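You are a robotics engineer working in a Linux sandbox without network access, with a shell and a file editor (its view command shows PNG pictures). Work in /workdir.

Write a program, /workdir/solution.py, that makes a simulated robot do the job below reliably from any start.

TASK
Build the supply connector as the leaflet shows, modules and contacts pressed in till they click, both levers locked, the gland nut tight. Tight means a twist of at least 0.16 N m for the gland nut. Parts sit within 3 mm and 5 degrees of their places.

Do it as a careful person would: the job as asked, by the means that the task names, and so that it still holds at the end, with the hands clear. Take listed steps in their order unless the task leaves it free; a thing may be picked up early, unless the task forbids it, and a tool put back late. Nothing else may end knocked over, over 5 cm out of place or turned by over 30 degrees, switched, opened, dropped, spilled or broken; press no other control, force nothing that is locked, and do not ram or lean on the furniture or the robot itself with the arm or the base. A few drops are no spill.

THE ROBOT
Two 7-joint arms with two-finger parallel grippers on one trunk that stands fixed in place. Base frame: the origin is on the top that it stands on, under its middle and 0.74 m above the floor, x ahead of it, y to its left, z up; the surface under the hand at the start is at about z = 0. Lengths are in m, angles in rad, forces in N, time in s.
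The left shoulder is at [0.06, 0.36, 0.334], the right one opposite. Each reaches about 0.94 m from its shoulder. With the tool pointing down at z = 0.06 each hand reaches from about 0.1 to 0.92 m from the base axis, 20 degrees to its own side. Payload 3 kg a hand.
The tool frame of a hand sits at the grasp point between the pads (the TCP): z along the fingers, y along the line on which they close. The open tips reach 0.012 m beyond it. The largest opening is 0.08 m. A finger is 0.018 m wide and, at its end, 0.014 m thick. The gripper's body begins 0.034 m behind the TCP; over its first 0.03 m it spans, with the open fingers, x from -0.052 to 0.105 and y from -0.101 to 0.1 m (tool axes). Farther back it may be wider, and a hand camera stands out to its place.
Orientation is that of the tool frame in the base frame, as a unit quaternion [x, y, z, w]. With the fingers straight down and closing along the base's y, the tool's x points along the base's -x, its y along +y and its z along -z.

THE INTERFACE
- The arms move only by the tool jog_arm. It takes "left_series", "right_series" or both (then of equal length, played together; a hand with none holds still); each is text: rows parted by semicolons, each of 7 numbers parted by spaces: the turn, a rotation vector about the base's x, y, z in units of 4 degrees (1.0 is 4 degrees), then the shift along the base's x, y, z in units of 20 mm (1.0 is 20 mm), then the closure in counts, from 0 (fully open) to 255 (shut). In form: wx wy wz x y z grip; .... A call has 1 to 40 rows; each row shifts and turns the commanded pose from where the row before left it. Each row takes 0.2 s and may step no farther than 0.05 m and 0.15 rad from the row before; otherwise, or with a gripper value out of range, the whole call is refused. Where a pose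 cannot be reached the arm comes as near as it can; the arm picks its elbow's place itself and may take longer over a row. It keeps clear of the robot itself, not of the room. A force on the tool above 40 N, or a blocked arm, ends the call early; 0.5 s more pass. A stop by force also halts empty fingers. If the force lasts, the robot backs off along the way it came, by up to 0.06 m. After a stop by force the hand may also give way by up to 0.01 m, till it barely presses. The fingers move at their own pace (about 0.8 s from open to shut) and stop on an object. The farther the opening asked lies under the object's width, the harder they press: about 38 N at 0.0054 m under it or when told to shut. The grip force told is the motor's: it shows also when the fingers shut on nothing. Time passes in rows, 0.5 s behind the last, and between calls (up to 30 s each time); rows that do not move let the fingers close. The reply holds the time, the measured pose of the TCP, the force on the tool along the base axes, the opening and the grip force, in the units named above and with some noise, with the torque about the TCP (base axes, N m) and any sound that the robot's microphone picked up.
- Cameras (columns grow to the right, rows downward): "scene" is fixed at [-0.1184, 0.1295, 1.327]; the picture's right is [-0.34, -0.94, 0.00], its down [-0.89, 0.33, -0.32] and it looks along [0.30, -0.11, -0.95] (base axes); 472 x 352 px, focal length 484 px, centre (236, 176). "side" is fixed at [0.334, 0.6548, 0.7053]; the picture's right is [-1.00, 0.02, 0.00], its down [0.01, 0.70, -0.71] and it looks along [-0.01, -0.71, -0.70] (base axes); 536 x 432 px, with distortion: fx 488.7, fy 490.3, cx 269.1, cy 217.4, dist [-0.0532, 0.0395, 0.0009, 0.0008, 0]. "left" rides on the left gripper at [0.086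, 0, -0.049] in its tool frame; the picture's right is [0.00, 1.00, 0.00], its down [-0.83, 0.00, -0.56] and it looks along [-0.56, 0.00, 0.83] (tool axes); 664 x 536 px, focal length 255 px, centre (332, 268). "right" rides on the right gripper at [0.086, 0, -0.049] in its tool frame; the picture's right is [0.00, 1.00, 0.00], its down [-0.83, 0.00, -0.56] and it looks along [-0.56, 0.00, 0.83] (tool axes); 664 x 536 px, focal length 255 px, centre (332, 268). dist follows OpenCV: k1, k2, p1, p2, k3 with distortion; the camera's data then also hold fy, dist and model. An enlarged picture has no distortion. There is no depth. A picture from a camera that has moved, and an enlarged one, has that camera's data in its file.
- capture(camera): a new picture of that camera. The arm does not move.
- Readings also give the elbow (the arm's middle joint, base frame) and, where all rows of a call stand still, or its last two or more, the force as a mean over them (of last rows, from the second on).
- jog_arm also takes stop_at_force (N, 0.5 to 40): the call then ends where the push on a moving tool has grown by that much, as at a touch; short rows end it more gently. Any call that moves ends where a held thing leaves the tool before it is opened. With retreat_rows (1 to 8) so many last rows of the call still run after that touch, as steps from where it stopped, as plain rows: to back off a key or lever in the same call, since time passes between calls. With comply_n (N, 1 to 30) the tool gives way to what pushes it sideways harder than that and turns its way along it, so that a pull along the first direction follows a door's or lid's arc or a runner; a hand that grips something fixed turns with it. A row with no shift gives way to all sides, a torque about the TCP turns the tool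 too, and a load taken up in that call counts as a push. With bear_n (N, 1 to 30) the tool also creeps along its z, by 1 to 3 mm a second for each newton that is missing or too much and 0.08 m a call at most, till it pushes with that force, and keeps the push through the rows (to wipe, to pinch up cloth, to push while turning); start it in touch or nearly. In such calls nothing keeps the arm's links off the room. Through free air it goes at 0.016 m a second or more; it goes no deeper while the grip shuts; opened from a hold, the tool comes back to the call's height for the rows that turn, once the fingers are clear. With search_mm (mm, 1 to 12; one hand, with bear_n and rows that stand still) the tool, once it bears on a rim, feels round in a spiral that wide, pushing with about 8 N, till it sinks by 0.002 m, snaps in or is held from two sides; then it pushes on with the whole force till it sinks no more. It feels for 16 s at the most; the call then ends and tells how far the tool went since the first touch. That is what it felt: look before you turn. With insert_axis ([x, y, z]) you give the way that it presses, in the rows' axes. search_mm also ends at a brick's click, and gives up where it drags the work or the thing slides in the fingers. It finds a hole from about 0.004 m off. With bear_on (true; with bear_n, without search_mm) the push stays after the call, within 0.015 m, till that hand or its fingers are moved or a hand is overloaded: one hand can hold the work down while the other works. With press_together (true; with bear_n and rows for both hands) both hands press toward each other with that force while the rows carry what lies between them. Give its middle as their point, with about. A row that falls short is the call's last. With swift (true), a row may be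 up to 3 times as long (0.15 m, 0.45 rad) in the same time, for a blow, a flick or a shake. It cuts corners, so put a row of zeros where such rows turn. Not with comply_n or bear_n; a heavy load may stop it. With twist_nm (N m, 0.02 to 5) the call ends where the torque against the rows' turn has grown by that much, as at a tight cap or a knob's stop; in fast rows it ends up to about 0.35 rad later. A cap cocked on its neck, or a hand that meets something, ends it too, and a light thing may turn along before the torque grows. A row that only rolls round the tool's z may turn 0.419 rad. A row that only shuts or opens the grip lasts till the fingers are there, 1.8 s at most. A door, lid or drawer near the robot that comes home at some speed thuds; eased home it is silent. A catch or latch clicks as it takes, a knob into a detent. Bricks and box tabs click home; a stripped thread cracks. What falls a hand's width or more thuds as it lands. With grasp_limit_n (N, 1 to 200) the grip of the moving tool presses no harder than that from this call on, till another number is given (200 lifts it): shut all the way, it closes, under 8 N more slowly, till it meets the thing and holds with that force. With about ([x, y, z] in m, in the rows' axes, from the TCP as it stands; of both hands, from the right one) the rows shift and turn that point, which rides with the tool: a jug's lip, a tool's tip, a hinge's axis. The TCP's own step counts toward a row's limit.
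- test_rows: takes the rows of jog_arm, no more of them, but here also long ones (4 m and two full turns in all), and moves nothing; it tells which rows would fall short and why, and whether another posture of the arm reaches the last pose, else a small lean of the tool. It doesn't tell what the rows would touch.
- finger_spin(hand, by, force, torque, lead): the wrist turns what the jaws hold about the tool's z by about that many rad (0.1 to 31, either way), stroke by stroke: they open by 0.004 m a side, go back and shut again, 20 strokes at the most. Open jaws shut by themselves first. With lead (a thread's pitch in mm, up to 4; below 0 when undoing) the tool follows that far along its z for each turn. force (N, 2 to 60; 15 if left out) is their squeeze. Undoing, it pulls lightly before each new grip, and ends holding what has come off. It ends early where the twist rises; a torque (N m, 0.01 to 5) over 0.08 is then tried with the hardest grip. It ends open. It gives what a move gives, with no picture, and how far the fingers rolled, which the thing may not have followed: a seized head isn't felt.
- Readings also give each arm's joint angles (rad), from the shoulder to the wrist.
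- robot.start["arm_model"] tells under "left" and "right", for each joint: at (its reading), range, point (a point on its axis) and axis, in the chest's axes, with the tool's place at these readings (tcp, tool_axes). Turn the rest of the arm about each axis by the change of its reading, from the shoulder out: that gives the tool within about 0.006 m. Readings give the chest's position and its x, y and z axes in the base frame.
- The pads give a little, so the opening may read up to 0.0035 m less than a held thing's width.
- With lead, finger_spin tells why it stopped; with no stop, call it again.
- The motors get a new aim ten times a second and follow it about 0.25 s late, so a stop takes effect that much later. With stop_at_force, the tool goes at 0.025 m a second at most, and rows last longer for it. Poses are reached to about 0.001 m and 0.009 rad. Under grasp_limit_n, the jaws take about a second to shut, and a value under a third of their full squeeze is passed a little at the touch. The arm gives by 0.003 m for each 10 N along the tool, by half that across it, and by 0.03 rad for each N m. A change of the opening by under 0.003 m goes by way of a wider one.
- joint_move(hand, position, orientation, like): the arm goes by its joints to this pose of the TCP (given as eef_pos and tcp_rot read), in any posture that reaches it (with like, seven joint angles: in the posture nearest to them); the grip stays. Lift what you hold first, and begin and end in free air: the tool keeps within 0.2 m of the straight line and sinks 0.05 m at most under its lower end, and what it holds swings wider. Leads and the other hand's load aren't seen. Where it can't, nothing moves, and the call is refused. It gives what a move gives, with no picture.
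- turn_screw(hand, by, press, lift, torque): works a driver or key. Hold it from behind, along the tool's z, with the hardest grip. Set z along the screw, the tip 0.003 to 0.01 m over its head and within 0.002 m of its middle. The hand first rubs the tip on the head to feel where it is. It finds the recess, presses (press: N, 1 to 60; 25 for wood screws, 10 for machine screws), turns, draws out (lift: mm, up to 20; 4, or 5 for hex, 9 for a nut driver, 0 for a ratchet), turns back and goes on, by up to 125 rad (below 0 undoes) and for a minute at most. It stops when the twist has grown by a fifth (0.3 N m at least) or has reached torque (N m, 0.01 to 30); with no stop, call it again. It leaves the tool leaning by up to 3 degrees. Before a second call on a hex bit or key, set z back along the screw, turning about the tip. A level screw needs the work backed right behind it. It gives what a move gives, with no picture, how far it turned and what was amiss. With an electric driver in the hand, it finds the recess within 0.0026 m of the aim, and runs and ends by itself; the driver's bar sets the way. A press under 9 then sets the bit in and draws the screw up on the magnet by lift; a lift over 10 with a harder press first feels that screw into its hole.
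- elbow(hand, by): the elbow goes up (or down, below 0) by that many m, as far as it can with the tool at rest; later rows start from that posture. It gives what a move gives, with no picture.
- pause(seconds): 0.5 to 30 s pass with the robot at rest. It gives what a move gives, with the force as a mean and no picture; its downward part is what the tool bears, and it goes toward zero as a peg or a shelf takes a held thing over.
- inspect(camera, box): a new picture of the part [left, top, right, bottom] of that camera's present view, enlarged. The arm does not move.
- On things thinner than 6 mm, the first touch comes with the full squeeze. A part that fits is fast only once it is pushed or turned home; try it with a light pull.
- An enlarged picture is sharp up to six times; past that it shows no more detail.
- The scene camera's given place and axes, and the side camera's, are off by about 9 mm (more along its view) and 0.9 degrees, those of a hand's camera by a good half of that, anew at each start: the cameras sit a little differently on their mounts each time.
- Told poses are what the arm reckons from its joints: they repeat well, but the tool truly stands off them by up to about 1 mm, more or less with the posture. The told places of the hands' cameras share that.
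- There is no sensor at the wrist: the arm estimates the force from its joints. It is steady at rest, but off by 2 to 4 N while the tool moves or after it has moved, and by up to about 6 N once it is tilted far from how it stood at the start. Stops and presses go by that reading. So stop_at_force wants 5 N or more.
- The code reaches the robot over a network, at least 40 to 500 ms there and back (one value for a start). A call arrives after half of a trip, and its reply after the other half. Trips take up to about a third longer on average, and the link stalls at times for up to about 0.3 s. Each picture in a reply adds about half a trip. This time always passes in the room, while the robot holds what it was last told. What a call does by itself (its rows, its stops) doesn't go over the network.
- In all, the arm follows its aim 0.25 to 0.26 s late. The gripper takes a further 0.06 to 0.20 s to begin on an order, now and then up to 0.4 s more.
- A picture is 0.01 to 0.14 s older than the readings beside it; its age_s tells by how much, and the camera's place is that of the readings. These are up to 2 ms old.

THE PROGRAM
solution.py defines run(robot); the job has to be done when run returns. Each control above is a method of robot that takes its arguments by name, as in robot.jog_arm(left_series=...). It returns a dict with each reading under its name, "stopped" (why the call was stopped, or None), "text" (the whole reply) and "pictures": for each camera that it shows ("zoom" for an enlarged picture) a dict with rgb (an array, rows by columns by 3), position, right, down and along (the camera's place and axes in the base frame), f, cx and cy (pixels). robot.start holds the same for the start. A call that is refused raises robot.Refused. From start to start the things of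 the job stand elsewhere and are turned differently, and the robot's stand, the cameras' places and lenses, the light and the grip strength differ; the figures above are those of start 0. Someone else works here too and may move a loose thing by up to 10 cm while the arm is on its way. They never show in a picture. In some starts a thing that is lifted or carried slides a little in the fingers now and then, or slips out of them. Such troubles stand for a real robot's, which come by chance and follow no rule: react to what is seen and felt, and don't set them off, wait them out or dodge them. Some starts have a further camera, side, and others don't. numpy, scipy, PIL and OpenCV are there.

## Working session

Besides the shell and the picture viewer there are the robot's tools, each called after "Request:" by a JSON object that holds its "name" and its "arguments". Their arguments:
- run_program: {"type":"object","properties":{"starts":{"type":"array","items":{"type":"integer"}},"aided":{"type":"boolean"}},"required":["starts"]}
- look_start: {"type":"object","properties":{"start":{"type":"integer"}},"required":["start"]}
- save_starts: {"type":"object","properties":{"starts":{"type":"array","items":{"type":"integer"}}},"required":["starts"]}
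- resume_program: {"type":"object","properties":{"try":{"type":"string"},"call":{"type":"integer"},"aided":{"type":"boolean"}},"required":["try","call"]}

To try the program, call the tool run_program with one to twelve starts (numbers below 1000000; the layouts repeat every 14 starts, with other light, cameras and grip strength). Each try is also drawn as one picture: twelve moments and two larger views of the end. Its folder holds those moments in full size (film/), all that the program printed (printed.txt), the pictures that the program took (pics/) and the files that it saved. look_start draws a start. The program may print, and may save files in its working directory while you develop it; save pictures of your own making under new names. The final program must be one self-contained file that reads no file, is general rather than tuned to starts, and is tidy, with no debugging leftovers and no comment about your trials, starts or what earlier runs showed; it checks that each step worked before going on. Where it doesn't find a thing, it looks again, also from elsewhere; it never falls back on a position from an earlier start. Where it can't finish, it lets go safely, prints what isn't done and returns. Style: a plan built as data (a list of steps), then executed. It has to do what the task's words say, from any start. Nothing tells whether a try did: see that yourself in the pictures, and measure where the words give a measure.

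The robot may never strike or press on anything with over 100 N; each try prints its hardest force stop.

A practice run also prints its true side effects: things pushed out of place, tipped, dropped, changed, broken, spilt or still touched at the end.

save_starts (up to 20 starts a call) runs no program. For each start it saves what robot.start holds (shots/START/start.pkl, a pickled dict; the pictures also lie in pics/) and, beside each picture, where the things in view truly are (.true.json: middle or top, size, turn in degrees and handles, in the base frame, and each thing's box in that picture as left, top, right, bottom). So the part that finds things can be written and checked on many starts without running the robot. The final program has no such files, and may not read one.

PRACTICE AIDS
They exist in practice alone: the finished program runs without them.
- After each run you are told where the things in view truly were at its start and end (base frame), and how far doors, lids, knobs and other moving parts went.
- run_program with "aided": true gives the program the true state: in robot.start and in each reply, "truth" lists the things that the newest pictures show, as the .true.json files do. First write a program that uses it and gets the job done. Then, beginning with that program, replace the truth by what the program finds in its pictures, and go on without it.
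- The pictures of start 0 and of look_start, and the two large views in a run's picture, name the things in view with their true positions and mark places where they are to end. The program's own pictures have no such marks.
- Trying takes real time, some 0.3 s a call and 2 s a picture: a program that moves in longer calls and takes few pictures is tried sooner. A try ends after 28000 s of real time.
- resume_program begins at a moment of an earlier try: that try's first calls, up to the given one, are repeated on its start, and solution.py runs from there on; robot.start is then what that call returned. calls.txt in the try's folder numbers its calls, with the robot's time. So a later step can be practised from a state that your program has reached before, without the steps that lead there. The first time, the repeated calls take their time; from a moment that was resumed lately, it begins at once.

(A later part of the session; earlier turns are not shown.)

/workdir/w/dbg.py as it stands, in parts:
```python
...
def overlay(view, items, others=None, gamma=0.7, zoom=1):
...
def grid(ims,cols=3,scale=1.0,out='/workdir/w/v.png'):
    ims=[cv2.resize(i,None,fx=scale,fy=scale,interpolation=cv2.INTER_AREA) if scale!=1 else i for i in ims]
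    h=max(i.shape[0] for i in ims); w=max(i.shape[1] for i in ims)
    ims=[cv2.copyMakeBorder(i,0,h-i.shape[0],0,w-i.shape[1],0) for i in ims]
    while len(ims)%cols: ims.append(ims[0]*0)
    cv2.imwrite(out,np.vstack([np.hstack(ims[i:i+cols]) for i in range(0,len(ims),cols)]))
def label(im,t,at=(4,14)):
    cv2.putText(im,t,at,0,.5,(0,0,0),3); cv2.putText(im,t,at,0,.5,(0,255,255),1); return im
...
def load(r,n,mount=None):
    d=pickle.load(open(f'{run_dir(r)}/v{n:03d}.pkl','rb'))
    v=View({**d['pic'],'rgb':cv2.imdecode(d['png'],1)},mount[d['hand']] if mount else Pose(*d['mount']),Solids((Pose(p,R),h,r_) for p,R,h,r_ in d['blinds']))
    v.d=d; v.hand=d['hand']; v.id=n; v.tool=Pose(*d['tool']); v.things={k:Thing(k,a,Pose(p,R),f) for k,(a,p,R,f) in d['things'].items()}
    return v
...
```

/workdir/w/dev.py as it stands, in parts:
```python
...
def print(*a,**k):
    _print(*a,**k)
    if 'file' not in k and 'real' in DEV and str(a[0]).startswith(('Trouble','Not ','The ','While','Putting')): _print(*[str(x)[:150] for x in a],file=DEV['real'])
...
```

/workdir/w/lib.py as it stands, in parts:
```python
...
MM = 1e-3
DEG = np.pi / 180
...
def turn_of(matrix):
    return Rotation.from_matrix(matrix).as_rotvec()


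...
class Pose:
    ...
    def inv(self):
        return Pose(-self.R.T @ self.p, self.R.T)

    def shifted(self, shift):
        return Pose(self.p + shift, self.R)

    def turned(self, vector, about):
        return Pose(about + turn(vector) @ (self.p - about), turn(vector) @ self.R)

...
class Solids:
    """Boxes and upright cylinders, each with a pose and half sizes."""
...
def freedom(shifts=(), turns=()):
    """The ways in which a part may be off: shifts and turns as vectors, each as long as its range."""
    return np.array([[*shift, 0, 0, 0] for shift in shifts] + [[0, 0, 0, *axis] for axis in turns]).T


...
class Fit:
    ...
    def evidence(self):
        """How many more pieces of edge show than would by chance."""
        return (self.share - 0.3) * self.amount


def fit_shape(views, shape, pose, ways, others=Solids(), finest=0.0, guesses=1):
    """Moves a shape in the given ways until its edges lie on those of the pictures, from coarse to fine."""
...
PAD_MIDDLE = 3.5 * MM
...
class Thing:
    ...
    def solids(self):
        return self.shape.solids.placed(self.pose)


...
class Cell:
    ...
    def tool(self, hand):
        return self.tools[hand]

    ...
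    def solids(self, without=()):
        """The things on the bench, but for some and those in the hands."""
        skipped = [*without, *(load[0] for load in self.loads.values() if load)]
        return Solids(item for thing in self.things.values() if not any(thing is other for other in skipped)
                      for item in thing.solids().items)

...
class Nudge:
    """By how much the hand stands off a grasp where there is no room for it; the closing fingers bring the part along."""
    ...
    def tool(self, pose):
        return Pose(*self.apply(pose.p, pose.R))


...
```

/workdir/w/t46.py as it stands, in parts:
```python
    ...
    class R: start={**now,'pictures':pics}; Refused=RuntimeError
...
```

```bash
cd /workdir/w; cat > t92.py <<'E'
from dbg import *
import sys
r=sys.argv[1]; ims=[]; first=None
for n in map(int,sys.argv[2:]):
    v=load(r,n); name,p,R=v.d['load']; thing=v.things[name]; held=Pose(p,R); tool=v.tool
    first=first or held
    others=sum((t.solids() for k,t in v.things.items() if k!=name),Solids())
    def fitted(shift, angle, pitch):
        start = (tool * first).turned(tool.R[:, 1] * angle * DEG, tool(Z * PAD_MIDDLE)).shifted(shift * MM)
        ways = freedom(tool.R.T * np.array([[5], [1], [5]]) * MM, [tool.R[:, 1] * pitch * DEG])
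        fit = fit_shape([v], thing.shape, start, ways, others, guesses=2)
        ways = freedom(np.eye(3) * 0.7 * MM, tool.R.T * np.array([[0.7], [min(pitch, 0.7)], [0.7]]) * DEG)
        return fit_shape([v], thing.shape, fit.pose, ways, others, guesses=0)
    fs=[fitted(s,a,5) for a in range(-70,71,10) for s in (0*Z,-Z*6)]
    fs.sort(key=lambda f:-f.share); seen=[]
    for f in fs:
        now=tool.inv()*f.pose; a=(turn_of(now.R @ first.R.T) / DEG)
        if any(abs(a[1]-b)<3 for b in seen) or len(seen)>4: continue
        seen.append(a[1])
        pad=(first.inv()(Z*PAD_MIDDLE)-now.inv()(Z*PAD_MIDDLE))*1e3
        print(n,'pad slid',pad.round(1), a.round(1), "%.2f %d ev %.1f" % (f.share, f.amount,f.evidence()))
    ims.append(label(overlay(v,[(thing.shape,fs[0].pose)],others),'%d'%n)); print()
grid(ims,4,.6)
E
python t92.py 062_start110 134 135 137 139; grep -a -B12 -A12 "     view 134" ../runs/062_start110/calls.log | cut -c1-220
```

```text
134 pad slid [ 0.  11.4 -7. ] [  1.  -25.4   1.3] 0.76 113 ev 52.1
134 pad slid [-0.8  4.3 -5. ] [-0.1 -9.9  0.1] 0.67 97 ev 35.6
134 pad slid [-1.3 12.   3.9] [-0.  31.6  0.3] 0.54 56 ev 13.6
134 pad slid [-0.6 12.2  2.1] [0.1 5.8 0.6] 0.50 61 ev 12.3
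134 pad slid [-0.9  7.   0.8] [-0.  37.2  0.4] 0.50 57 ev 11.7

135 pad slid [-1.2  0.2 -1.1] [ -0.1 -12.2   0. ] 0.62 108 ev 34.3
135 pad slid [-0.7  1.7 -4.3] [  0.2 -24.1   0.4] 0.51 111 ev 23.6
135 pad slid [-1.3 -0.6 -5.5] [ 0.2 -2.1  0.6] 0.45 66 ev 10.3
135 pad slid [-0.5  8.7  2.9] [ 0.2 16.6  1.1] 0.45 66 ev 10.1
135 pad slid [-1.   3.6 -0.5] [0.1 9.4 0.4] 0.44 68 ev 9.8

137 pad slid [ 1.8 -1.  -3.2] [ -1.1 -10.9   0.6] 0.53 96 ev 22.6
137 pad slid [0.9 1.2 2.1] [ -0.9 -14.1   0.2] 0.46 93 ev 15.3
137 pad slid [0.6 6.  5.1] [-1.1 44.8 -0.1] 0.45 72 ev 10.7
137 pad slid [ 1.4  3.3 -3.1] [-1.   3.4  0.4] 0.42 57 ev 6.9
137 pad slid [ 0.8  3.8 -4.3] [-0.7 22.8 -0.2] 0.40 57 ev 5.7

139 pad slid [ 0.7 11.7  4.3] [-1.2 37.3  0.2] 0.39 53 ev 4.9
139 pad slid [-0.8  4.9 -1.7] [-1.  44.1  0.1] 0.39 60 ev 5.3
139 pad slid [1.3 7.2 2.6] [-0.5 30.5  0.4] 0.38 53 ev 4.6
139 pad slid [ 1.2 -0.9 -2.8] [ -0.2 -11.2   0.1] 0.37 80 ev 5.6
139 pad slid [ 0.9 -3.6  3.8] [  0.  -57.3   1.3] 0.35 124 ev 6.1

295 t=491.6 jog_arm left {'left_series': 1, 'grasp_limit_n': 200} p [534.6 360.  847. ] F [-1.8, 0.4, -1.7] open 45.8 g 0.0  
296 t=493.6 joint_move left {} p [629.5  80.2 413.4] F [-0.3, 0.3, -0.2] open 45.8 g 0.0 q [0.311, 0.175, 0.284, 1.695, -0.506, 1.234, -0.18] drift 0.06 
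297 t=495.7 joint_move left {} p [394.2 -66.3  52.1] F [0.0, 0.5, -0.8] open 45.8 g 0.0 q [0.731, 0.791, 0.443, 1.792, -0.981, 1.454, -0.38] drift 0.01 
298 t=495.7 inspect left {'box': [272, 206, 414, 320]} p [394.2 -66.3  52.1] F [0.0, 0.5, -0.8] open 45.8 g 0.0  
     view 133
loose black module [430.47  -3.8   10.14] yaw 149.86 tilt 90.00 moved [-0.3  0.2  0.9] 0.75 105
299 t=497.6 jog_arm left {'left_series': 4} p [400.7 -54.7  43.1] F [-0.8, 0.1, -0.4] open 45.8 g 0.1  
300 t=500.3 jog_arm left {'left_series': 10, 'stop_at_force': 8} p [416.  -29.5  17.9] F [0.8, -0.9, 0.3] open 45.8 g 0.0  
301 t=501.6 jog_arm left {'left_series': 1, 'grasp_limit_n': 200} p [416.1 -29.5  17.9] F [0.8, -0.5, 0.4] open 29.8 g 34.7  
gripped 29.8 [ 0.5309 -0.0328  0.0105]
302 t=503.3 jog_arm left {'left_series': 5} p [415.3 -29.7  72.2] F [-1.7, 0.7, -2.0] open 29.4 g 35.1  
303 t=503.3 inspect left {'box': [235, 268, 455, 446]} p [415.3 -29.7  72.2] F [-1.7, 0.7, -2.0] open 29.4 g 35.1  
     view 134
held black module moved [-5.6  0.8  3.2] [ -0.1 -12.2   0.1] 0.57 96
304 t=506.2 joint_move left {} p [483.1 -96.1 156.5] F [-1.6, 0.4, -3.2] open 29.4 g 35.3 q [0.646, 0.541, 0.356, 1.827, -0.866, 1.11, -1.4] drift 0.00 
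305 t=508.4 joint_move left {} p [368.3 -97.6 136.1] F [-0.4, -0.5, 0.2] open 29.4 g 34.8 q [0.644, 0.49, 0.475, 1.958, -0.642, 1.155, -2.306] drift 0.02 
306 t=510.5 joint_move left {} p [255.6 -81.3 125.9] F [1.0, -0.8, -0.6] open 29.4 g 35.1 q [0.651, 0.443, 0.586, 2.086, -0.424, 1.201, -3.21] drift 0.02 
307 t=510.5 inspect left {'box': [241, 272, 456, 446]} p [255.6 -81.3 125.9] F [1.0, -0.8, -0.6] open 29.4 g 35.1  
     view 135
held black module moved [-4.1 -0.5  2.2] [0.2 0.  0.3] 0.65 107
308 t=510.5 inspect left {'box': [183, 0, 542, 289]} p [255.8 -81.3 125.7] F [1.0, -0.8, -0.6] open 29.4 g 35.1  
     view 136
host frame [256.92 -80.57  40.01] yaw 0.10 tilt 0.00 moved [ 1.8 -0.5  0. ] 0.72 283
309 t=513.2 jog_arm left {'left_series': 6} p [256.6 -90.2 104.8] F [-0.4, -4.4, 10.1] open 29.4 g 35.3  
310 t=514.7 jog_arm left {'left_series': 4} p [256.6 -89.7 104.8] F [0.0, -8.2, 11.9] open 29.4 g 35.4  
```

```bash
cd /workdir/w; L=../runs/062_start111/calls.log; awk '/===== the hood on the housing 0/,/===== locking the left/' $L | grep -a -v "^right_\|^left_\|^chest\|^$" | sed 's/q \[.*\] drift/drift/' | cut -c1-210 | head -90
```

```text
===== the hood on the housing 0 step 15 cpu 177 rss 520
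pick hood ('right', '[-1.24  2.14 82.47] yaw -60.00 tilt 135.00', 44, np.float64(8.5), Nudge(skew=0.0, offset=0.0, leeway=0.0))
500 t=790.6 joint_move left {} p [592.3  54.6 435.8] F [-1.2, -2.6, -0.3] open 48.9 g 0.3 drift 0.13 stops so far: 1, the hardest at 40 N
501 t=792.9 joint_move left {} p [535.9 359.2 846.3] F [-2.1, -1.0, -1.7] open 48.9 g 0.2 drift 0.01 stops so far: 1, the hardest at 40 N
502 t=794.1 jog_arm right {'right_series': 1, 'grasp_limit_n': 200} p [ 535.4 -359.9  847.3] F [2.7, 2.4, 2.4] open 43.8 g 0.1  stops so far: 1, the hardest at 40 N
503 t=795.9 joint_move right {} p [ 544.6 -474.4  400.3] F [-1.1, -0.3, 3.0] open 43.8 g 0.2 drift 0.02 stops so far: 1, the hardest at 40 N
504 t=798.4 joint_move right {} p [ 237.7 -487.7  121.5] F [-3.2, 1.5, 1.2] open 43.8 g 0.1 drift 0.06 stops so far: 1, the hardest at 40 N
505 t=798.4 inspect right {'box': [127, 154, 527, 476]} p [ 237.7 -487.7  121.5] F [-3.2, 1.5, 1.2] open 43.8 g 0.1  
     view 150
loose hood [ 196.33 -496.84    0.46] yaw -107.21 tilt 0.00 moved [-0.5  0.1  0.5] 0.84 200
506 t=800.9 jog_arm right {'right_series': 5} p [ 224.9 -490.7  110.1] F [-1.0, 0.3, 3.0] open 43.8 g 0.0  stops so far: 1, the hardest at 40 N
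507 t=803.4 jog_arm right {'right_series': 10, 'stop_at_force': 8} p [ 198.9 -497.2   83. ] F [-1.3, -0.8, 4.5] open 43.8 g 0.0  stops so far: 1, the hardest at 40 N
508 t=804.5 jog_arm right {'right_series': 1, 'grasp_limit_n': 200} p [ 198.9 -497.1   83. ] F [-1.4, -0.5, 4.1] open 26.7 g 38.0  stops so far: 1, the hardest at 40 N
gripped 26.7 [ 0.1515 -0.8107  0.0602]
509 t=806.1 jog_arm right {'right_series': 5} p [ 198.7 -496.5  137.9] F [-1.1, 1.1, -0.4] open 26.7 g 37.8  stops so far: 1, the hardest at 40 N
510 t=806.1 inspect right {'box': [101, 179, 543, 536]} p [ 198.7 -496.5  137.9] F [-1.1, 1.1, -0.4] open 26.7 g 37.8  
     view 151
held hood moved [-0.6 -0.5  0.4] [-0.4  0.   0.3] 0.75 173
511 t=807.8 joint_move right {} p [ 250.7 -443.4  242.8] F [-3.4, 2.3, 0.6] open 26.1 g 37.9 drift 0.02 stops so far: 1, the hardest at 40 N
512 t=809.8 joint_move right {} p [ 332.3 -260.1  223.4] F [-2.2, 1.9, -1.5] open 26.1 g 37.7 drift 0.05 stops so far: 1, the hardest at 40 N
513 t=811.8 joint_move right {} p [254.1 -28.6 200.3] F [-0.3, 2.1, -0.5] open 26.1 g 38.3 drift 0.08 stops so far: 1, the hardest at 40 N
514 t=811.8 inspect right {'box': [103, 182, 542, 536]} p [254.1 -28.6 200.3] F [-0.3, 2.1, -0.5] open 26.1 g 38.3  
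     view 152
held hood moved [14.6 -1.  -3.4] [-0.2  9.1  0.4] 0.38 209
Trouble with the hood on the housing: the hood does not sit in the fingers as it should
pick hood ('right', '[ 0.   0.  55.5] yaw 90.00 tilt 180.00', 71, np.float64(1.4), Nudge(skew=0.0, offset=0.0, leeway=0.0))
pick hood ('right', '[ 0.    0.91 55.38] yaw -90.00 tilt 165.00', 71, np.float64(3.0), Nudge(skew=0.0, offset=0.0, leeway=0.0))
pick hood ('right', '[ 0.   0.  55.5] yaw 90.00 tilt 180.00', 71, np.float64(1.4), Nudge(skew=0.0, offset=0.0, leeway=0.0))
pick hood ('right', '[ 0.    0.91 55.38] yaw -90.00 tilt 165.00', 71, np.float64(3.3), Nudge(skew=0.0, offset=0.0, leeway=0.0))
515 t=818.4 joint_move right {} p [ 337.4 -345.1  230.6] F [-4.6, 1.0, 1.0] open 26.1 g 38.2 drift 0.01 stops so far: 1, the hardest at 40 N
516 t=819.7 joint_move right {} p [ 421.6 -467.5  138. ] F [-1.9, 0.5, -2.8] open 25.5 g 31.7 drift 0.01 stops so far: 1, the hardest at 40 N
517 t=819.7 inspect right {'box': [100, 182, 538, 536]} p [ 421.6 -467.5  138. ] F [-1.9, 0.5, -2.8] open 25.5 g 31.7  
     view 153
held hood moved [-4.9  0.1  2.4] [-0.2 -3.3  0.2] 0.27 166
Putting the hood down by feel.
518 t=822.3 jog_arm right {'right_series': 3} p [ 421.1 -468.7  103.2] F [-2.9, 1.8, 1.3] open 26.1 g 37.8  stops so far: 1, the hardest at 40 N
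519 t=824.6 jog_arm right {'right_series': 9, 'stop_at_force': 6} p [ 421.3 -468.2   89.2] F [-1.3, 0.7, 1.1] open 26.1 g 38.0  stops so far: 1, the hardest at 40 N | stopped in row 8 (right hand): the force on
520 t=825.9 pause right {'seconds': 0.8} p [ 421.4 -468.2   89.3] F [-0.8, 0.9, 0.9] open 26.1 g 38.1  stops so far: 1, the hardest at 40 N
521 t=826.9 jog_arm right {'right_series': 1, 'grasp_limit_n': 200} p [ 421.4 -468.2   89.4] F [-0.8, 0.2, 3.9] open 32.1 g 0.0  stops so far: 1, the hardest at 40 N
522 t=828.4 jog_arm right {'right_series': 5} p [ 420.8 -468.4  144.7] F [-1.5, -0.1, 0.2] open 32.1 g 0.1  stops so far: 1, the hardest at 40 N
STATE 15_1 call 522
===== the hood on the housing 1 step 15 cpu 189 rss 520
pick hood ('right', '[ 0.   0.  55.5] yaw 90.00 tilt 180.00', 71, np.float64(1.4), Nudge(skew=0.0, offset=0.0, leeway=0.0))
523 t=829.8 jog_arm right {'right_series': 1, 'grasp_limit_n': 200} p [ 420.8 -468.4  144.6] F [-0.9, -0.1, 1.0] open 71.1 g 0.0  stops so far: 1, the hardest at 40 N
524 t=831.2 joint_move right {} p [ 246.7 -478.7  181.7] F [-1.9, -0.3, 3.1] open 71.1 g 0.0 drift 0.01 stops so far: 1, the hardest at 40 N
525 t=833.2 joint_move right {} p [ 420.4 -470.3  111.2] F [-1.2, -0.1, 3.1] open 71.1 g 0.1 drift 0.06 stops so far: 1, the hardest at 40 N
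526 t=833.2 inspect right {'box': [127, 84, 536, 415]} p [ 420.4 -470.3  111.2] F [-1.2, -0.1, 3.1] open 71.1 g 0.1  
     view 154
loose hood [ 420.01 -470.26    0.22] yaw 113.94 tilt 0.00 moved [ 0.  -0.5  0.2] 0.72 236
527 t=835.0 jog_arm right {'right_series': 5} p [ 420.2 -470.5   94.5] F [-1.8, 0.8, 1.1] open 71.1 g 0.0  stops so far: 1, the hardest at 40 N
528 t=837.5 jog_arm right {'right_series': 10, 'stop_at_force': 8} p [ 420.4 -470.5   56. ] F [-1.0, -0.1, 3.3] open 71.1 g 0.0  stops so far: 1, the hardest at 40 N
529 t=839.1 jog_arm right {'right_series': 1, 'grasp_limit_n': 200} p [ 420.2 -470.4   55.9] F [-1.3, -0.3, 6.1] open 55.3 g 38.2  stops so far: 1, the hardest at 40 N
gripped 55.3 [ 0.1909 -0.1449  0.1769]
530 t=840.7 jog_arm right {'right_series': 5} p [ 419.7 -470.6  111.3] F [0.3, 0.1, -1.7] open 55.3 g 38.1  stops so far: 1, the hardest at 40 N
531 t=840.7 inspect right {'box': [55, 82, 618, 536]} p [ 419.7 -470.6  111.3] F [0.3, 0.1, -1.7] open 55.3 g 38.1  
     view 155
held hood moved [0.1 0.  0.6] [-0.1  0.  -0.2] 0.76 251
532 t=842.8 joint_move right {} p [ 430.6 -208.2  211.7] F [-0.2, -1.8, -0.1] open 55.3 g 38.1 drift 0.02 stops so far: 1, the hardest at 40 N
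533 t=844.6 joint_move right {} p [255.3 -29.3 173.8] F [0.0, -0.7, -2.6] open 55.3 g 38.2 drift 0.06 stops so far: 1, the hardest at 40 N
534 t=844.6 inspect right {'box': [55, 71, 632, 536]} p [255.3 -29.3 173.8] F [0.0, -0.7, -2.6] open 55.3 g 38.2  
     view 156
held hood moved [ 0. -0. -0.] [ 0.1 -0.   0. ] 0.71 245
535 t=844.6 inspect right {'box': [135, 0, 538, 325]} p [255.7 -29.2 174. ] F [0.0, -0.7, -2.6] open 55.3 g 38.2  
     view 157
host housing [255.65 -30.08  -0.18] yaw -0.14 tilt 0.00 moved [ 0.5 -0.3 -0.2] 0.76 100
536 t=847.0 jog_arm right {'right_series': 8} p [255.2 -29.7 118.1] F [0.2, 0.3, -1.7] open 55.3 g 37.6  stops so far: 1, the hardest at 40 N
537 t=848.4 jog_arm right {'right_series': 4} p [256.  -29.5 116.9] F [0.3, -0.1, -2.2] open 55.3 g 38.5  stops so far: 1, the hardest at 40 N
538 t=848.4 inspect right {'box': [55, 71, 632, 536]} p [256.  -29.5 116.9] F [0.3, -0.1, -2.2] open 55.3 g 38.5  
     view 158
held hood moved [0. 0. 0.] [-0.  0. -0.] 0.72 245
539 t=848.4 inspect right {'box': [113, 0, 569, 368]} p [256.8 -29.  117.2] F [0.3, -0.1, -2.2] open 55.3 g 38.5  
     view 159
host housing [255.74 -29.6   -0.33] yaw -0.09 tilt 0.00 moved [ 0.6  0.2 -0.3] 0.70 62
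540 t=850.1 jog_arm right {'right_series': 4} p [256.2 -29.5 110.2] F [-1.1, 1.0, -1.8] open 55.3 g 37.8  stops so far: 1, the hardest at 40 N
541 t=852.3 jog_arm right {'right_series': 9, 'stop_at_force': 10} p [255.8 -29.4  98. ] F [0.7, -1.8, 0.2] open 55.3 g 38.3  stops so far: 1, the hardest at 40 N | stopped in row 8 (right hand): the force on t
542 t=853.6 pause right {'seconds': 0.8} p [255.8 -29.3  98. ] F [1.0, -1.7, 0.1] open 55.3 g 38.5  stops so far: 1, the hardest at 40 N
in [-0.1  0.   0.1] [ 1.  -1.7  0.1] lift 0.0
543 t=854.7 jog_arm right {'right_series': 5, 'stop_at_force': 10} p [255.7 -29.3  97.9] F [0.5, -1.9, -0.1] open 55.3 g 38.0  stops so far: 1, the hardest at 40 N | stopped in row 2 (right hand): the force on 
544 t=856.0 pause right {'seconds': 0.8} p [255.8 -29.3  98. ] F [0.6, -2.2, -0.6] open 55.3 g 38.0  stops so far: 1, the hardest at 40 N
push 10 [-0.1  0.   0.1] [ 0.6 -2.2 -0.6] 0
545 t=857.2 jog_arm right {'right_series': 1, 'grasp_limit_n': 200} p [255.8 -29.3  98. ] F [0.4, -3.0, 2.9] open 59.3 g 0.0  stops so far: 1, the hardest at 40 N
546 t=858.8 jog_arm right {'right_series': 5} p [255.5 -29.8 152.9] F [-0.8, -0.3, 2.5] open 59.3 g 0.1  stops so far: 1, the hardest at 40 N
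547 t=858.8 inspect right {'box': [121, 69, 553, 418]} p [255.5 -29.8 152.9] F [-0.8, -0.3, 2.5] open 59.3 g 0.1  
     view 160
host housing [255.65 -27.93  -0.25] yaw -0.17 tilt 0.00 moved [ 0.5  1.9 -0.3] 0.75 74
seated hood [256.   -29.61  41.89] yaw -0.19 tilt 0.00 [ 0.4 -1.7  0.1] 0.73 224 clicks 0
STATE 16_0 call 547
===== locking the left lever 0 step 16 cpu 190 rss 520
```

```bash
cd /workdir/w; L=../runs/062_start111/calls.log; n=$(grep -a -n "stops so far: 1" $L | head -1 | cut -d: -f1); sed -n "$((n-14)),$((n+8))p" $L | sed 's/q \[.*\] drift/drift/' | cut -c1-330; python t92.py 062_start111 151 152 153
```

```text
478 t=749.0 jog_arm left {'left_series': 9, 'stop_at_force': 10} p [254.5 -49.7  54.1] F [0.1, 0.3, 0.6] open 56.9 g 4.0  
in [-0.4  0.2  3.6] [0.1 0.3 0.6] lift 2.3
479 t=750.1 jog_arm left {'left_series': 1, 'grasp_limit_n': 200} p [254.5 -49.7  54.1] F [0.2, 0.4, 0.9] open 60.8 g 0.1  
480 t=751.7 jog_arm left {'left_series': 5} p [254.3 -49.2 108.9] F [-0.3, -1.5, -0.7] open 60.8 g 0.0  
481 t=752.7 jog_arm left {'left_series': 1, 'grasp_limit_n': 200} p [254.3 -49.3 108.8] F [-0.4, -1.2, -0.9] open 48.9 g 0.0  
482 t=755.3 joint_move left {} p [187.3  43.7 140.2] F [0.0, -1.8, 0.7] open 48.9 g 0.0 drift 0.06 
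483 t=757.5 joint_move left {} p [231.6  30.  128.1] F [-0.6, -0.9, 1.5] open 48.9 g 0.0 drift 0.04 
484 t=759.6 joint_move left {} p [255.3  15.3 110.2] F [-0.5, 0.0, 0.4] open 48.9 g 0.1 drift 0.00 
485 t=759.6 inspect left {'box': [84, 0, 535, 365]} p [255.3  15.3 110.2] F [-0.5, 0.0, 0.4] open 48.9 g 0.1  
     view 147
host housing [254.87 -29.65   0.18] yaw -0.08 tilt 0.00 moved [-0.3  0.2  0.2] 0.60 222
486 t=761.5 jog_arm left {'left_series': 6} p [255.3  16.1  72.1] F [-0.7, -0.7, 0.3] open 48.9 g 0.1  
487 t=762.9 jog_arm left {'left_series': 4} p [254.5  15.7  73.2] F [-0.4, -0.4, 0.6] open 48.9 g 0.0  
488 t=764.2 jog_arm left {'left_series': 4} p [254.6  15.7  73.2] F [-0.6, -0.5, 0.8] open 48.9 g 0.1  
489 t=767.2 jog_arm left {'left_series': 15, 'stop_at_force': 8} p [254.9  15.   54.4] F [-1.4, 1.5, -0.8] open 48.9 g 0.0  stops so far: 1, the hardest at 40 N | stopped in row 13 (left hand): the force on the tool passed its limit at 40 N (the readings are from after the stop); the commanded pose is now the measured one
push 8 [-0.  -0.3 -0.3] [-1.4  1.5 -0.8] 0
pressed -0.3 [-1.4  1.5 -0.8] 0
490 t=768.8 jog_arm left {'left_series': 5} p [254.8  15.  109.5] F [0.7, -0.4, -1.0] open 48.9 g 0.1  stops so far: 1, the hardest at 40 N
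491 t=769.6 jog_arm left {'left_series': 1, 'grasp_limit_n': 200} p [254.7  14.9 109.5] F [0.8, -0.6, -1.2] open 48.9 g 0.0  stops so far: 1, the hardest at 40 N
492 t=772.1 joint_move left {} p [186.   42.5 140.4] F [1.7, -1.9, -0.9] open 48.9 g 0.1 drift 0.06 stops so far: 1, the hardest at 40 N
493 t=774.3 joint_move left {} p [224.2 -22.5 146.8] F [0.0, 0.7, -0.4] open 48.9 g 0.0 drift 0.08 stops so far: 1, the hardest at 40 N
494 t=776.6 joint_move left {} p [254.8 -74.2 110.2] F [-1.4, 0.8, 0.4] open 48.9 g 0.0 drift 0.01 stops so far: 1, the hardest at 40 N
495 t=776.6 inspect left {'box': [87, 0, 537, 363]} p [254.8 -74.2 110.2] F [-1.4, 0.8, 0.4] open 48.9 g 0.0  
151 pad slid [ 0.4  0.5 -0.7] [-0.4  0.   0.3] 0.75 173 ev 78.4
151 pad slid [ 0.8 -0.  -1.6] [ -0.1 -12.   -1. ] 0.33 160 ev 5.0
151 pad slid [ 1.  -0.5 -1.1] [ -0.  -31.4   0.2] 0.31 138 ev 1.9
151 pad slid [ 1.3 -1.  -3.4] [ -0.1 -46.3  -0.1] 0.27 119 ev -3.6
151 pad slid [-1.3  3.9 -4.1] [-0.7 10.9 -0.1] 0.27 185 ev -5.5

152 pad slid [ 2.5 -4.1  7.2] [-0.5 16.4  1.1] 0.34 227 ev 10.1
152 pad slid [ 0.8 -0.1 -0.9] [-0.9 -4.2  0.7] 0.34 173 ev 6.3
152 pad slid [ 1.2 -0.8 -0.7] [  0.3 -21.9  -0.3] 0.31 151 ev 2.1
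152 pad slid [ 1.1 -0.7 -1.1] [  0.  -18.6   0.2] 0.31 156 ev 1.8
152 pad slid [ 1.2 -0.9 -1.7] [ -0.1 -34.7  -0.4] 0.30 127 ev -0.2

153 pad slid [ 1.9 -4.9  6.9] [-0.4 13.8 -0.2] 0.28 191 ev -2.9
153 pad slid [ 2.1 -2.4 -4.7] [  0.  -21.5   0.5] 0.28 147 ev -2.9
153 pad slid [ 2.4 -2.9 -4.4] [ -0.2 -31.5   0.2] 0.28 134 ev -3.1
153 pad slid [ 0.5  0.2 -7. ] [ 0.1 -1.1  0.8] 0.27 164 ev -5.3
153 pad slid [ 3.  -4.1 -6.7] [ -0.1 -43.1   0.1] 0.27 114 ev -3.7
```

View /workdir/w/v.png

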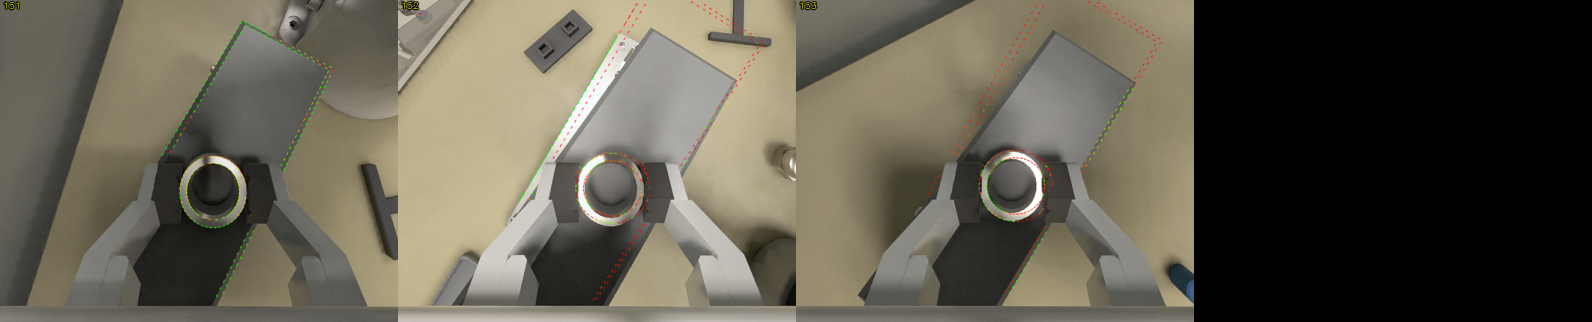

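```bash
cd /workdir/w; L=../runs/062_start118/calls.log; awk '/===== the gasket on the housing 0/,/===== locking the left/' $L | grep -a -E "^(held|in |push|search \[|Trouble|=====|loose|gripped|     view|host|seated|pressed|While|Putting|    exam|pick)" | sed 's/, Nudge.*//; s/np.float64//' | cut -c1-140 | paste -sd'|' | sed 's/|     view \([0-9]*\)|\(held\|loose\|host\|seated\)/|\1 \2/g; s/|     view [0-9]*//g' | tr '|' '\n' | head -120
```

```text
===== the gasket on the housing 0 step 14 cpu 141 rss 535
pick gasket ('right', '[ 0.   10.91  9.88] yaw 90.00 tilt 165.00', 73, (8.7)
118 loose gasket [ 160.85 -480.66   10.53] yaw 172.40 tilt 0.00 moved [0.8 0.7 0.5] 0.74 249
gripped 33.3 [ 0.0909 -0.4275  0.5853]
119 held gasket moved [-2.8 -0.3 -0.4] [ 0.4 -0.3 -0.1] 0.55 198
120 held gasket moved [ 0.1 -0.   0.1] [-0.2  0.1  0. ] 0.61 209
121 host housing [ 254.27 -179.64    0.5 ] yaw 0.09 tilt 0.00 moved [0.1 0.5 0.5] 0.62 302
122 held gasket moved [ 0.5 -0.1 -0.6] [-0.5 -9.   0. ] 0.64 242
123 host housing [ 254.26 -179.61    0.47] yaw 0.18 tilt 0.00 moved [0.1 0.5 0.5] 0.65 189
124 held gasket moved [-0.1  0.   0. ] [ 0.2 -0.1  0. ] 0.69 256
125 host housing [ 254.55 -179.59    0.4 ] yaw 0.07 tilt 0.00 moved [0.4 0.6 0.4] 0.65 247
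126 held gasket moved [-0. -0.  0.] [ 0. -0.  0.] 0.68 256
127 host housing [ 254.05 -179.55    0.51] yaw 0.07 tilt 0.00 moved [-0.1  0.6  0.5] 0.67 245
128 held gasket moved [ 0. -0.  0.] [-0.1 -0.   0. ] 0.68 255
129 host housing [ 254.36 -179.72    0.37] yaw 0.05 tilt 0.00 moved [0.2 0.4 0.4] 0.63 244
130 held gasket moved [-0.  -0.  -0.1] [-0.2 -0.1 -0. ] 0.68 238
131 host housing [ 253.85 -179.61   -0.76] yaw 0.04 tilt 0.00 moved [-0.3  0.5 -0.8] 0.57 160
132 held gasket moved [0.  0.  0.6] [0.1 0.9 0. ] 0.72 176
133 host housing [ 254.11 -179.61   -0.17] yaw -0.05 tilt 0.00 moved [-0.1  0.5 -0.2] 0.58 144
134 held gasket moved [-0.  0. -0.] [-0.  0. -0.] 0.72 179
135 host housing [ 254.29 -179.2    -0.5 ] yaw -0.06 tilt 0.00 moved [ 0.1  1.  -0.5] 0.54 139
in [0.  0.  9.2] [1.8 0.2 4.3] lift 7.0
136 host housing [ 254.45 -180.38    0.09] yaw 0.14 tilt 0.00 moved [ 0.3 -0.2  0.1] 0.63 219
push 8 [-0.4  0.4  9.2] [-0.8 -1.7  0.5] 0
pressed 9.2 [-0.8 -1.7  0.5] 0
137 host housing [ 253.63 -180.09    0.11] yaw -0.08 tilt 0.00 moved [-0.6  0.1  0.1] 0.68 222
push 8 [ 0.1 -0.4  0.3] [-2.1 -0.3  1.1] 0
pressed 0.3 [-2.1 -0.3  1.1] 0
    examined 2 level [ 253.53 -180.07   36.56] yaw 0.11 tilt 0.00 0.79 askew [ 253.52 -180.13   36.56] yaw 0.11 tilt 0.00 0.79 185
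Trouble with the gasket on the housing: the gasket does not go home
===== the gasket on the housing 1 step 14 cpu 160 rss 535
pick gasket ('left', '[  0.  -20.   11.5] yaw 90.00 tilt 180.00', 73, (8.6)
140 loose gasket [ 252.98 -180.45   35.58] yaw -0.21 tilt 0.00 moved [-0.5 -0.4 -1. ] 0.62 113
gripped 58.0 [1.9883 0.05   0.1195]
141 held gasket moved [-0.4  0.6 -0.4] [-0.3  7.4 -0.1] 0.63 77
Trouble with the gasket on the housing: the gasket cannot be brought there as it is held
pick gasket ('left', '[  0. -20.  14.] yaw 90.00 tilt 180.00', 73, (10.6)
pick gasket ('left', '[  0. -20.  14.] yaw 90.00 tilt 180.00', 73, (10.6)
While clearing the left hand: the gasket slipped out of the fingers
===== the gasket on the housing 2 step 14 cpu 164 rss 535
    examined 3 level [ 253.27 -185.79   43.08] yaw -179.92 tilt 180.00 0.69 askew [ 253.36 -185.77   43.07] yaw -179.92 tilt 179.61 0.69 281
pick gasket ('left', '[  0.  -24.   11.5] yaw 90.00 tilt 180.00', 73, (8.7)
192 loose gasket [ 253.1  -186.28   35.61] yaw -0.21 tilt 0.00 moved [-0.2 -0.5 -1.5] 0.70 72
gripped 58.0 [ 1.7907 -0.1182  0.2924]
193 held gasket moved [-0.   1.5  0.3] [ 0.   0.1 -0. ] 0.43 14
194 held gasket moved [-0.3 -0.4  4.6] [ 0.2  5.  -0.1] 0.57 75
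195 host housing [ 253.3  -179.01    0.28] yaw -0.42 tilt 0.00 moved [-0.9  1.1  0.3] 0.51 75
Trouble with the gasket on the housing: the gasket slipped out of the fingers
===== the gasket on the housing 3 step 14 cpu 202 rss 535
    examined 2 level [ 253.58 -180.29   42.85] yaw -179.92 tilt 180.00 0.75 askew [ 253.21 -180.29   42.89] yaw -179.95 tilt 178.78 0.75 187
241 host housing [ 254.35 -180.36    0.11] yaw -0.01 tilt 0.00 moved [ 0.2 -0.2  0.1] 0.70 221
push 8 [ 0.  -0.1  0.2] [-2.3  0.1  0.9] 0
pressed 0.2 [-2.3  0.1  0.9] 0
242 host housing [ 253.86 -180.13    0.2 ] yaw -0.10 tilt 0.00 moved [-0.3  0.   0.2] 0.63 217
push 8 [-0.4  0.   0.2] [-0.9 -1.8  2.1] 0
pressed 0.2 [-0.9 -1.8  2.1] 0
243 host housing [ 253.77 -180.08    0.17] yaw -0.04 tilt 0.00 moved [-0.4  0.1  0.2] 0.66 231
seated gasket [ 253.18 -180.53   35.73] yaw -0.14 tilt 0.00 [-0.6 -0.4 -0.4] 0.74 91 clicks 0
===== the hood on the housing 0 step 15 cpu 231 rss 535
pick hood ('right', '[  0.   -25.75  55.03] yaw 90.00 tilt 150.00', 71, (6.1)
244 loose hood [ 245.78 -682.91    0.46] yaw 116.54 tilt 0.00 moved [-0.   0.7  0.5] 0.86 243
gripped 55.2 [-0.1167  0.1064 -0.1942]
245 held hood moved [-3.4 -0.  -1.6] [-0.   0.1 -0.1] 0.82 231
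Trouble with the hood on the housing: the hood slipped out of the fingers
===== the hood on the housing 1 step 15 cpu 237 rss 535
    examined 4 level [ 361.07 -580.76   30.07] yaw -67.69 tilt 90.00 0.39 askew [ 360.52 -580.27   37.28] yaw -68.10 tilt 98.95 0.78 450
pick hood None
pick hood ('right', '[-24.47  30.47  33.  ] yaw -135.00 tilt 90.00', 76, (40.2)
300 loose hood [ 360.48 -580.48   37.83] yaw 111.93 tilt 98.95 moved [-0.  -0.2  0.6] 0.79 146
gripped 65.8 [-0.5578  0.0512 -0.9095]
301 held hood moved [-3.7 -0.1 -2. ] [-0.3 -0.  -0.3] 0.74 124
pick hood ('right', '[ 0.    1.75 55.03] yaw 90.00 tilt 150.00', 71, (4.2)
pick hood None
pick hood ('right', '[ 0.    2.47 54.47] yaw 90.00 tilt 135.00', 71, (6.1)
pick hood ('left', '[ 0.   -3.03 81.75] yaw -90.00 tilt 120.00', 44, (8.9)
pick hood ('left', '[ 0.    1.75 55.03] yaw 90.00 tilt 150.00', 71, (3.9)
302 held hood moved [-0.  -0.1  0.3] [ 0.2 -0.1  0.2] 0.70 128
Trouble with the hood on the housing: the hood is not where it was
===== the hood on the housing 2 step 15 cpu 296 rss 723
    examined 4 level [ 299.96 -455.84   81.58] yaw -30.19 tilt 90.00 0.69 askew [ 299.95 -455.81   81.56] yaw -30.19 tilt 89.98 0.69 424
pick hood ('left', '[ 0.   -1.75 55.03] yaw -90.00 tilt 150.00', 71, (4.2)
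311 loose hood [ 299.56 -457.19   82.28] yaw -30.57 tilt 90.00 moved [-0.4 -1.4  0.7] 0.66 193
gripped 55.2 [ 0.6494  0.4119 -0.0327]
312 held hood moved [-0.6 -0.9 -0.5] [-0.2  0.1  0. ] 0.78 77
313 held hood moved [-0.1 -0.1  0.1] [ 0.1 -0.1 -0.1] 0.82 77
314 host housing [ 254.5  -180.      1.01] yaw 0.81 tilt 0.00 moved [0.3 0.1 1. ] 0.77 21
315 held hood moved [0.1 0.  0.1] [ 0.   0.1 -0. ] 0.83 77
316 host housing [ 253.56 -181.13    0.45] yaw -0.28 tilt 0.00 moved [-0.6 -1.   0.5] 0.82 28
in [ 0.8  0.7 -0.1] [-0.9  0.1 -5.7] lift 0.0
push 10 [0.9 0.3 0. ] [-1.6 -1.5 -4.1] 0
317 host housing [ 254.2  -180.15    0.  ] yaw 0.07 tilt 0.00 moved [0. 0. 0.] 0.00 0
seated hood [ 253.2  -180.91   42.06] yaw -0.18 tilt 0.00 [-1.  -0.8  0.1] 0.57 169 clicks 0
===== locking the left lever 0 step 16 cpu 309 rss 723
```

```bash
cd /workdir/w; cat > brief.sh <<'E'
#!/bin/bash
# brief.sh RUN FROM TO
awk "/===== $2/,/===== ${3:-zzzz}/" ../runs/$1/calls.log | grep -a -E "^(held|in |push|search \[|Trouble|=====|loose|gripped|     view|host|seated|pressed|While|Putting|    exam|pick|nut|spun|swung|BUG)" | sed 's/, Nudge.*//; s/np.float64//' | cut -c1-${W:-140} | paste -sd'|' | sed 's/|     view \([0-9]*\)|\(held\|loose\|host\|seated\|    exam\)/|\1 \2/g; s/|     view [0-9]*//g' | tr '|' '\n'
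E
chmod +x brief.sh; ./brief.sh 062_start121 "the nut on the hood 0" "tightening" | head -70;  ./brief.sh 062_start121 "the second contact in the black module 0" "the gasket" | head -30
```

```text
===== the nut on the hood 0 step 19 cpu 215 rss 548
pick nut ('right', '[ 0.  0. 15.] yaw 90.00 tilt 180.00', 50, (1.8)
162 loose nut [ 450.67 -316.01    0.4 ] yaw 71.20 tilt 0.00 moved [0.8 0.7 0.4] 0.70 120
gripped 33.1 [0.1344 0.2105 0.102 ]
163 held nut moved [-0.4  0.5  0.2] [ 0.   0.1 -0.2] 0.69 118
Trouble with the nut on the hood: the nut slipped out of the fingers
===== the nut on the hood 1 step 19 cpu 219 rss 548
200     examined 4 level [ 453.76 -211.68   17.17] yaw 106.96 tilt 90.00 0.69 askew [ 453.77 -211.61   17.14] yaw 106.94 tilt 89.82 0.69 384
pick nut None
pick nut ('right', '[ 0.91  3.38 13.  ] yaw 165.00 tilt 90.00', 36, (14.0)
201 loose nut [ 454.27 -211.96   17.61] yaw 174.01 tilt 90.00 moved [ 0.5 -0.3  0.4] 0.70 90
gripped 13.3 [ 0.1386 -0.3224 -0.0879]
Trouble with the nut on the hood: the nut was not between the fingers
===== the nut on the hood 2 step 19 cpu 246 rss 548
Trouble with the nut on the hood: the nut is nowhere to be seen
===== the nut on the hood 3 step 19 cpu 312 rss 548
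277     examined 3 level [ 463.47 -108.42   14.88] yaw 76.18 tilt 90.00 0.17 askew [ 464.21 -112.01   12.05] yaw 76.87 tilt 76.93 0.49 45
pick nut None
pick nut None
pick nut None
pick nut None
pick nut None
pick nut None
pick nut None
pick nut None
pick nut None
pick nut None
pick nut None
pick nut None
pick nut None
pick nut None
pick nut None
pick nut None
pick nut None
pick nut None
pick nut None
pick nut None
pick nut None
pick nut None
pick nut None
pick nut None
pick nut None
pick nut None
pick nut None
pick nut None
pick nut None
pick nut None
pick nut None
pick nut None
pick nut None
pick nut None
pick nut None
pick nut None
pick nut None
pick nut None
pick nut None
pick nut None
pick nut None
pick nut None
pick nut None
pick nut None
pick nut None
pick nut None
pick nut None
pick nut None
pick nut None
pick nut None
pick nut None
Trouble with the nut on the hood: the nut cannot be gripped where it seems to lie
===== the nut on the hood 4 step 19 cpu 324 rss 548
===== the second contact in the black module 0 step 13 cpu 126 rss 548
pick second contact None
pick second contact None
pick second contact None
pick second contact None
pick second contact None
pick second contact None
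pick second contact None
pick second contact None
pick second contact None
pick second contact None
pick second contact None
pick second contact None
pick second contact None
pick second contact None
pick second contact None
pick second contact None
pick second contact None
pick second contact None
pick second contact None
pick second contact None
pick second contact ('right', '[  0.   -10.47  30.47] yaw -90.00 tilt 135.00', 79, (10.1)
100 loose second contact [ 147.47 -318.58    6.62] yaw -88.89 tilt 90.00 moved [0.  0.6 1.1] 0.55 53
gripped 9.2 [-0.0549 -0.4155  0.1023]
101 held second contact moved [-3.  -1.2 -9.7] [ 0.2  0.  -0.2] 0.43 37
pick second contact ('right', '[ 0.   10.25 30.68] yaw 90.00 tilt 140.00', 27, (9.6)
pick second contact ('right', '[ 0.   10.25 34.68] yaw 90.00 tilt 140.00', 27, (9.6)
pick second contact ('right', '[  0.   -10.68  30.25] yaw -90.00 tilt 130.00', 27, (10.0)
pick second contact ('right', '[  0.   -10.47  30.47] yaw -90.00 tilt 135.00', 27, (10.0)
102 held second contact moved [-0.  -0.  -0.2] [ 0.1  0.  -0.1] 0.37 43
```

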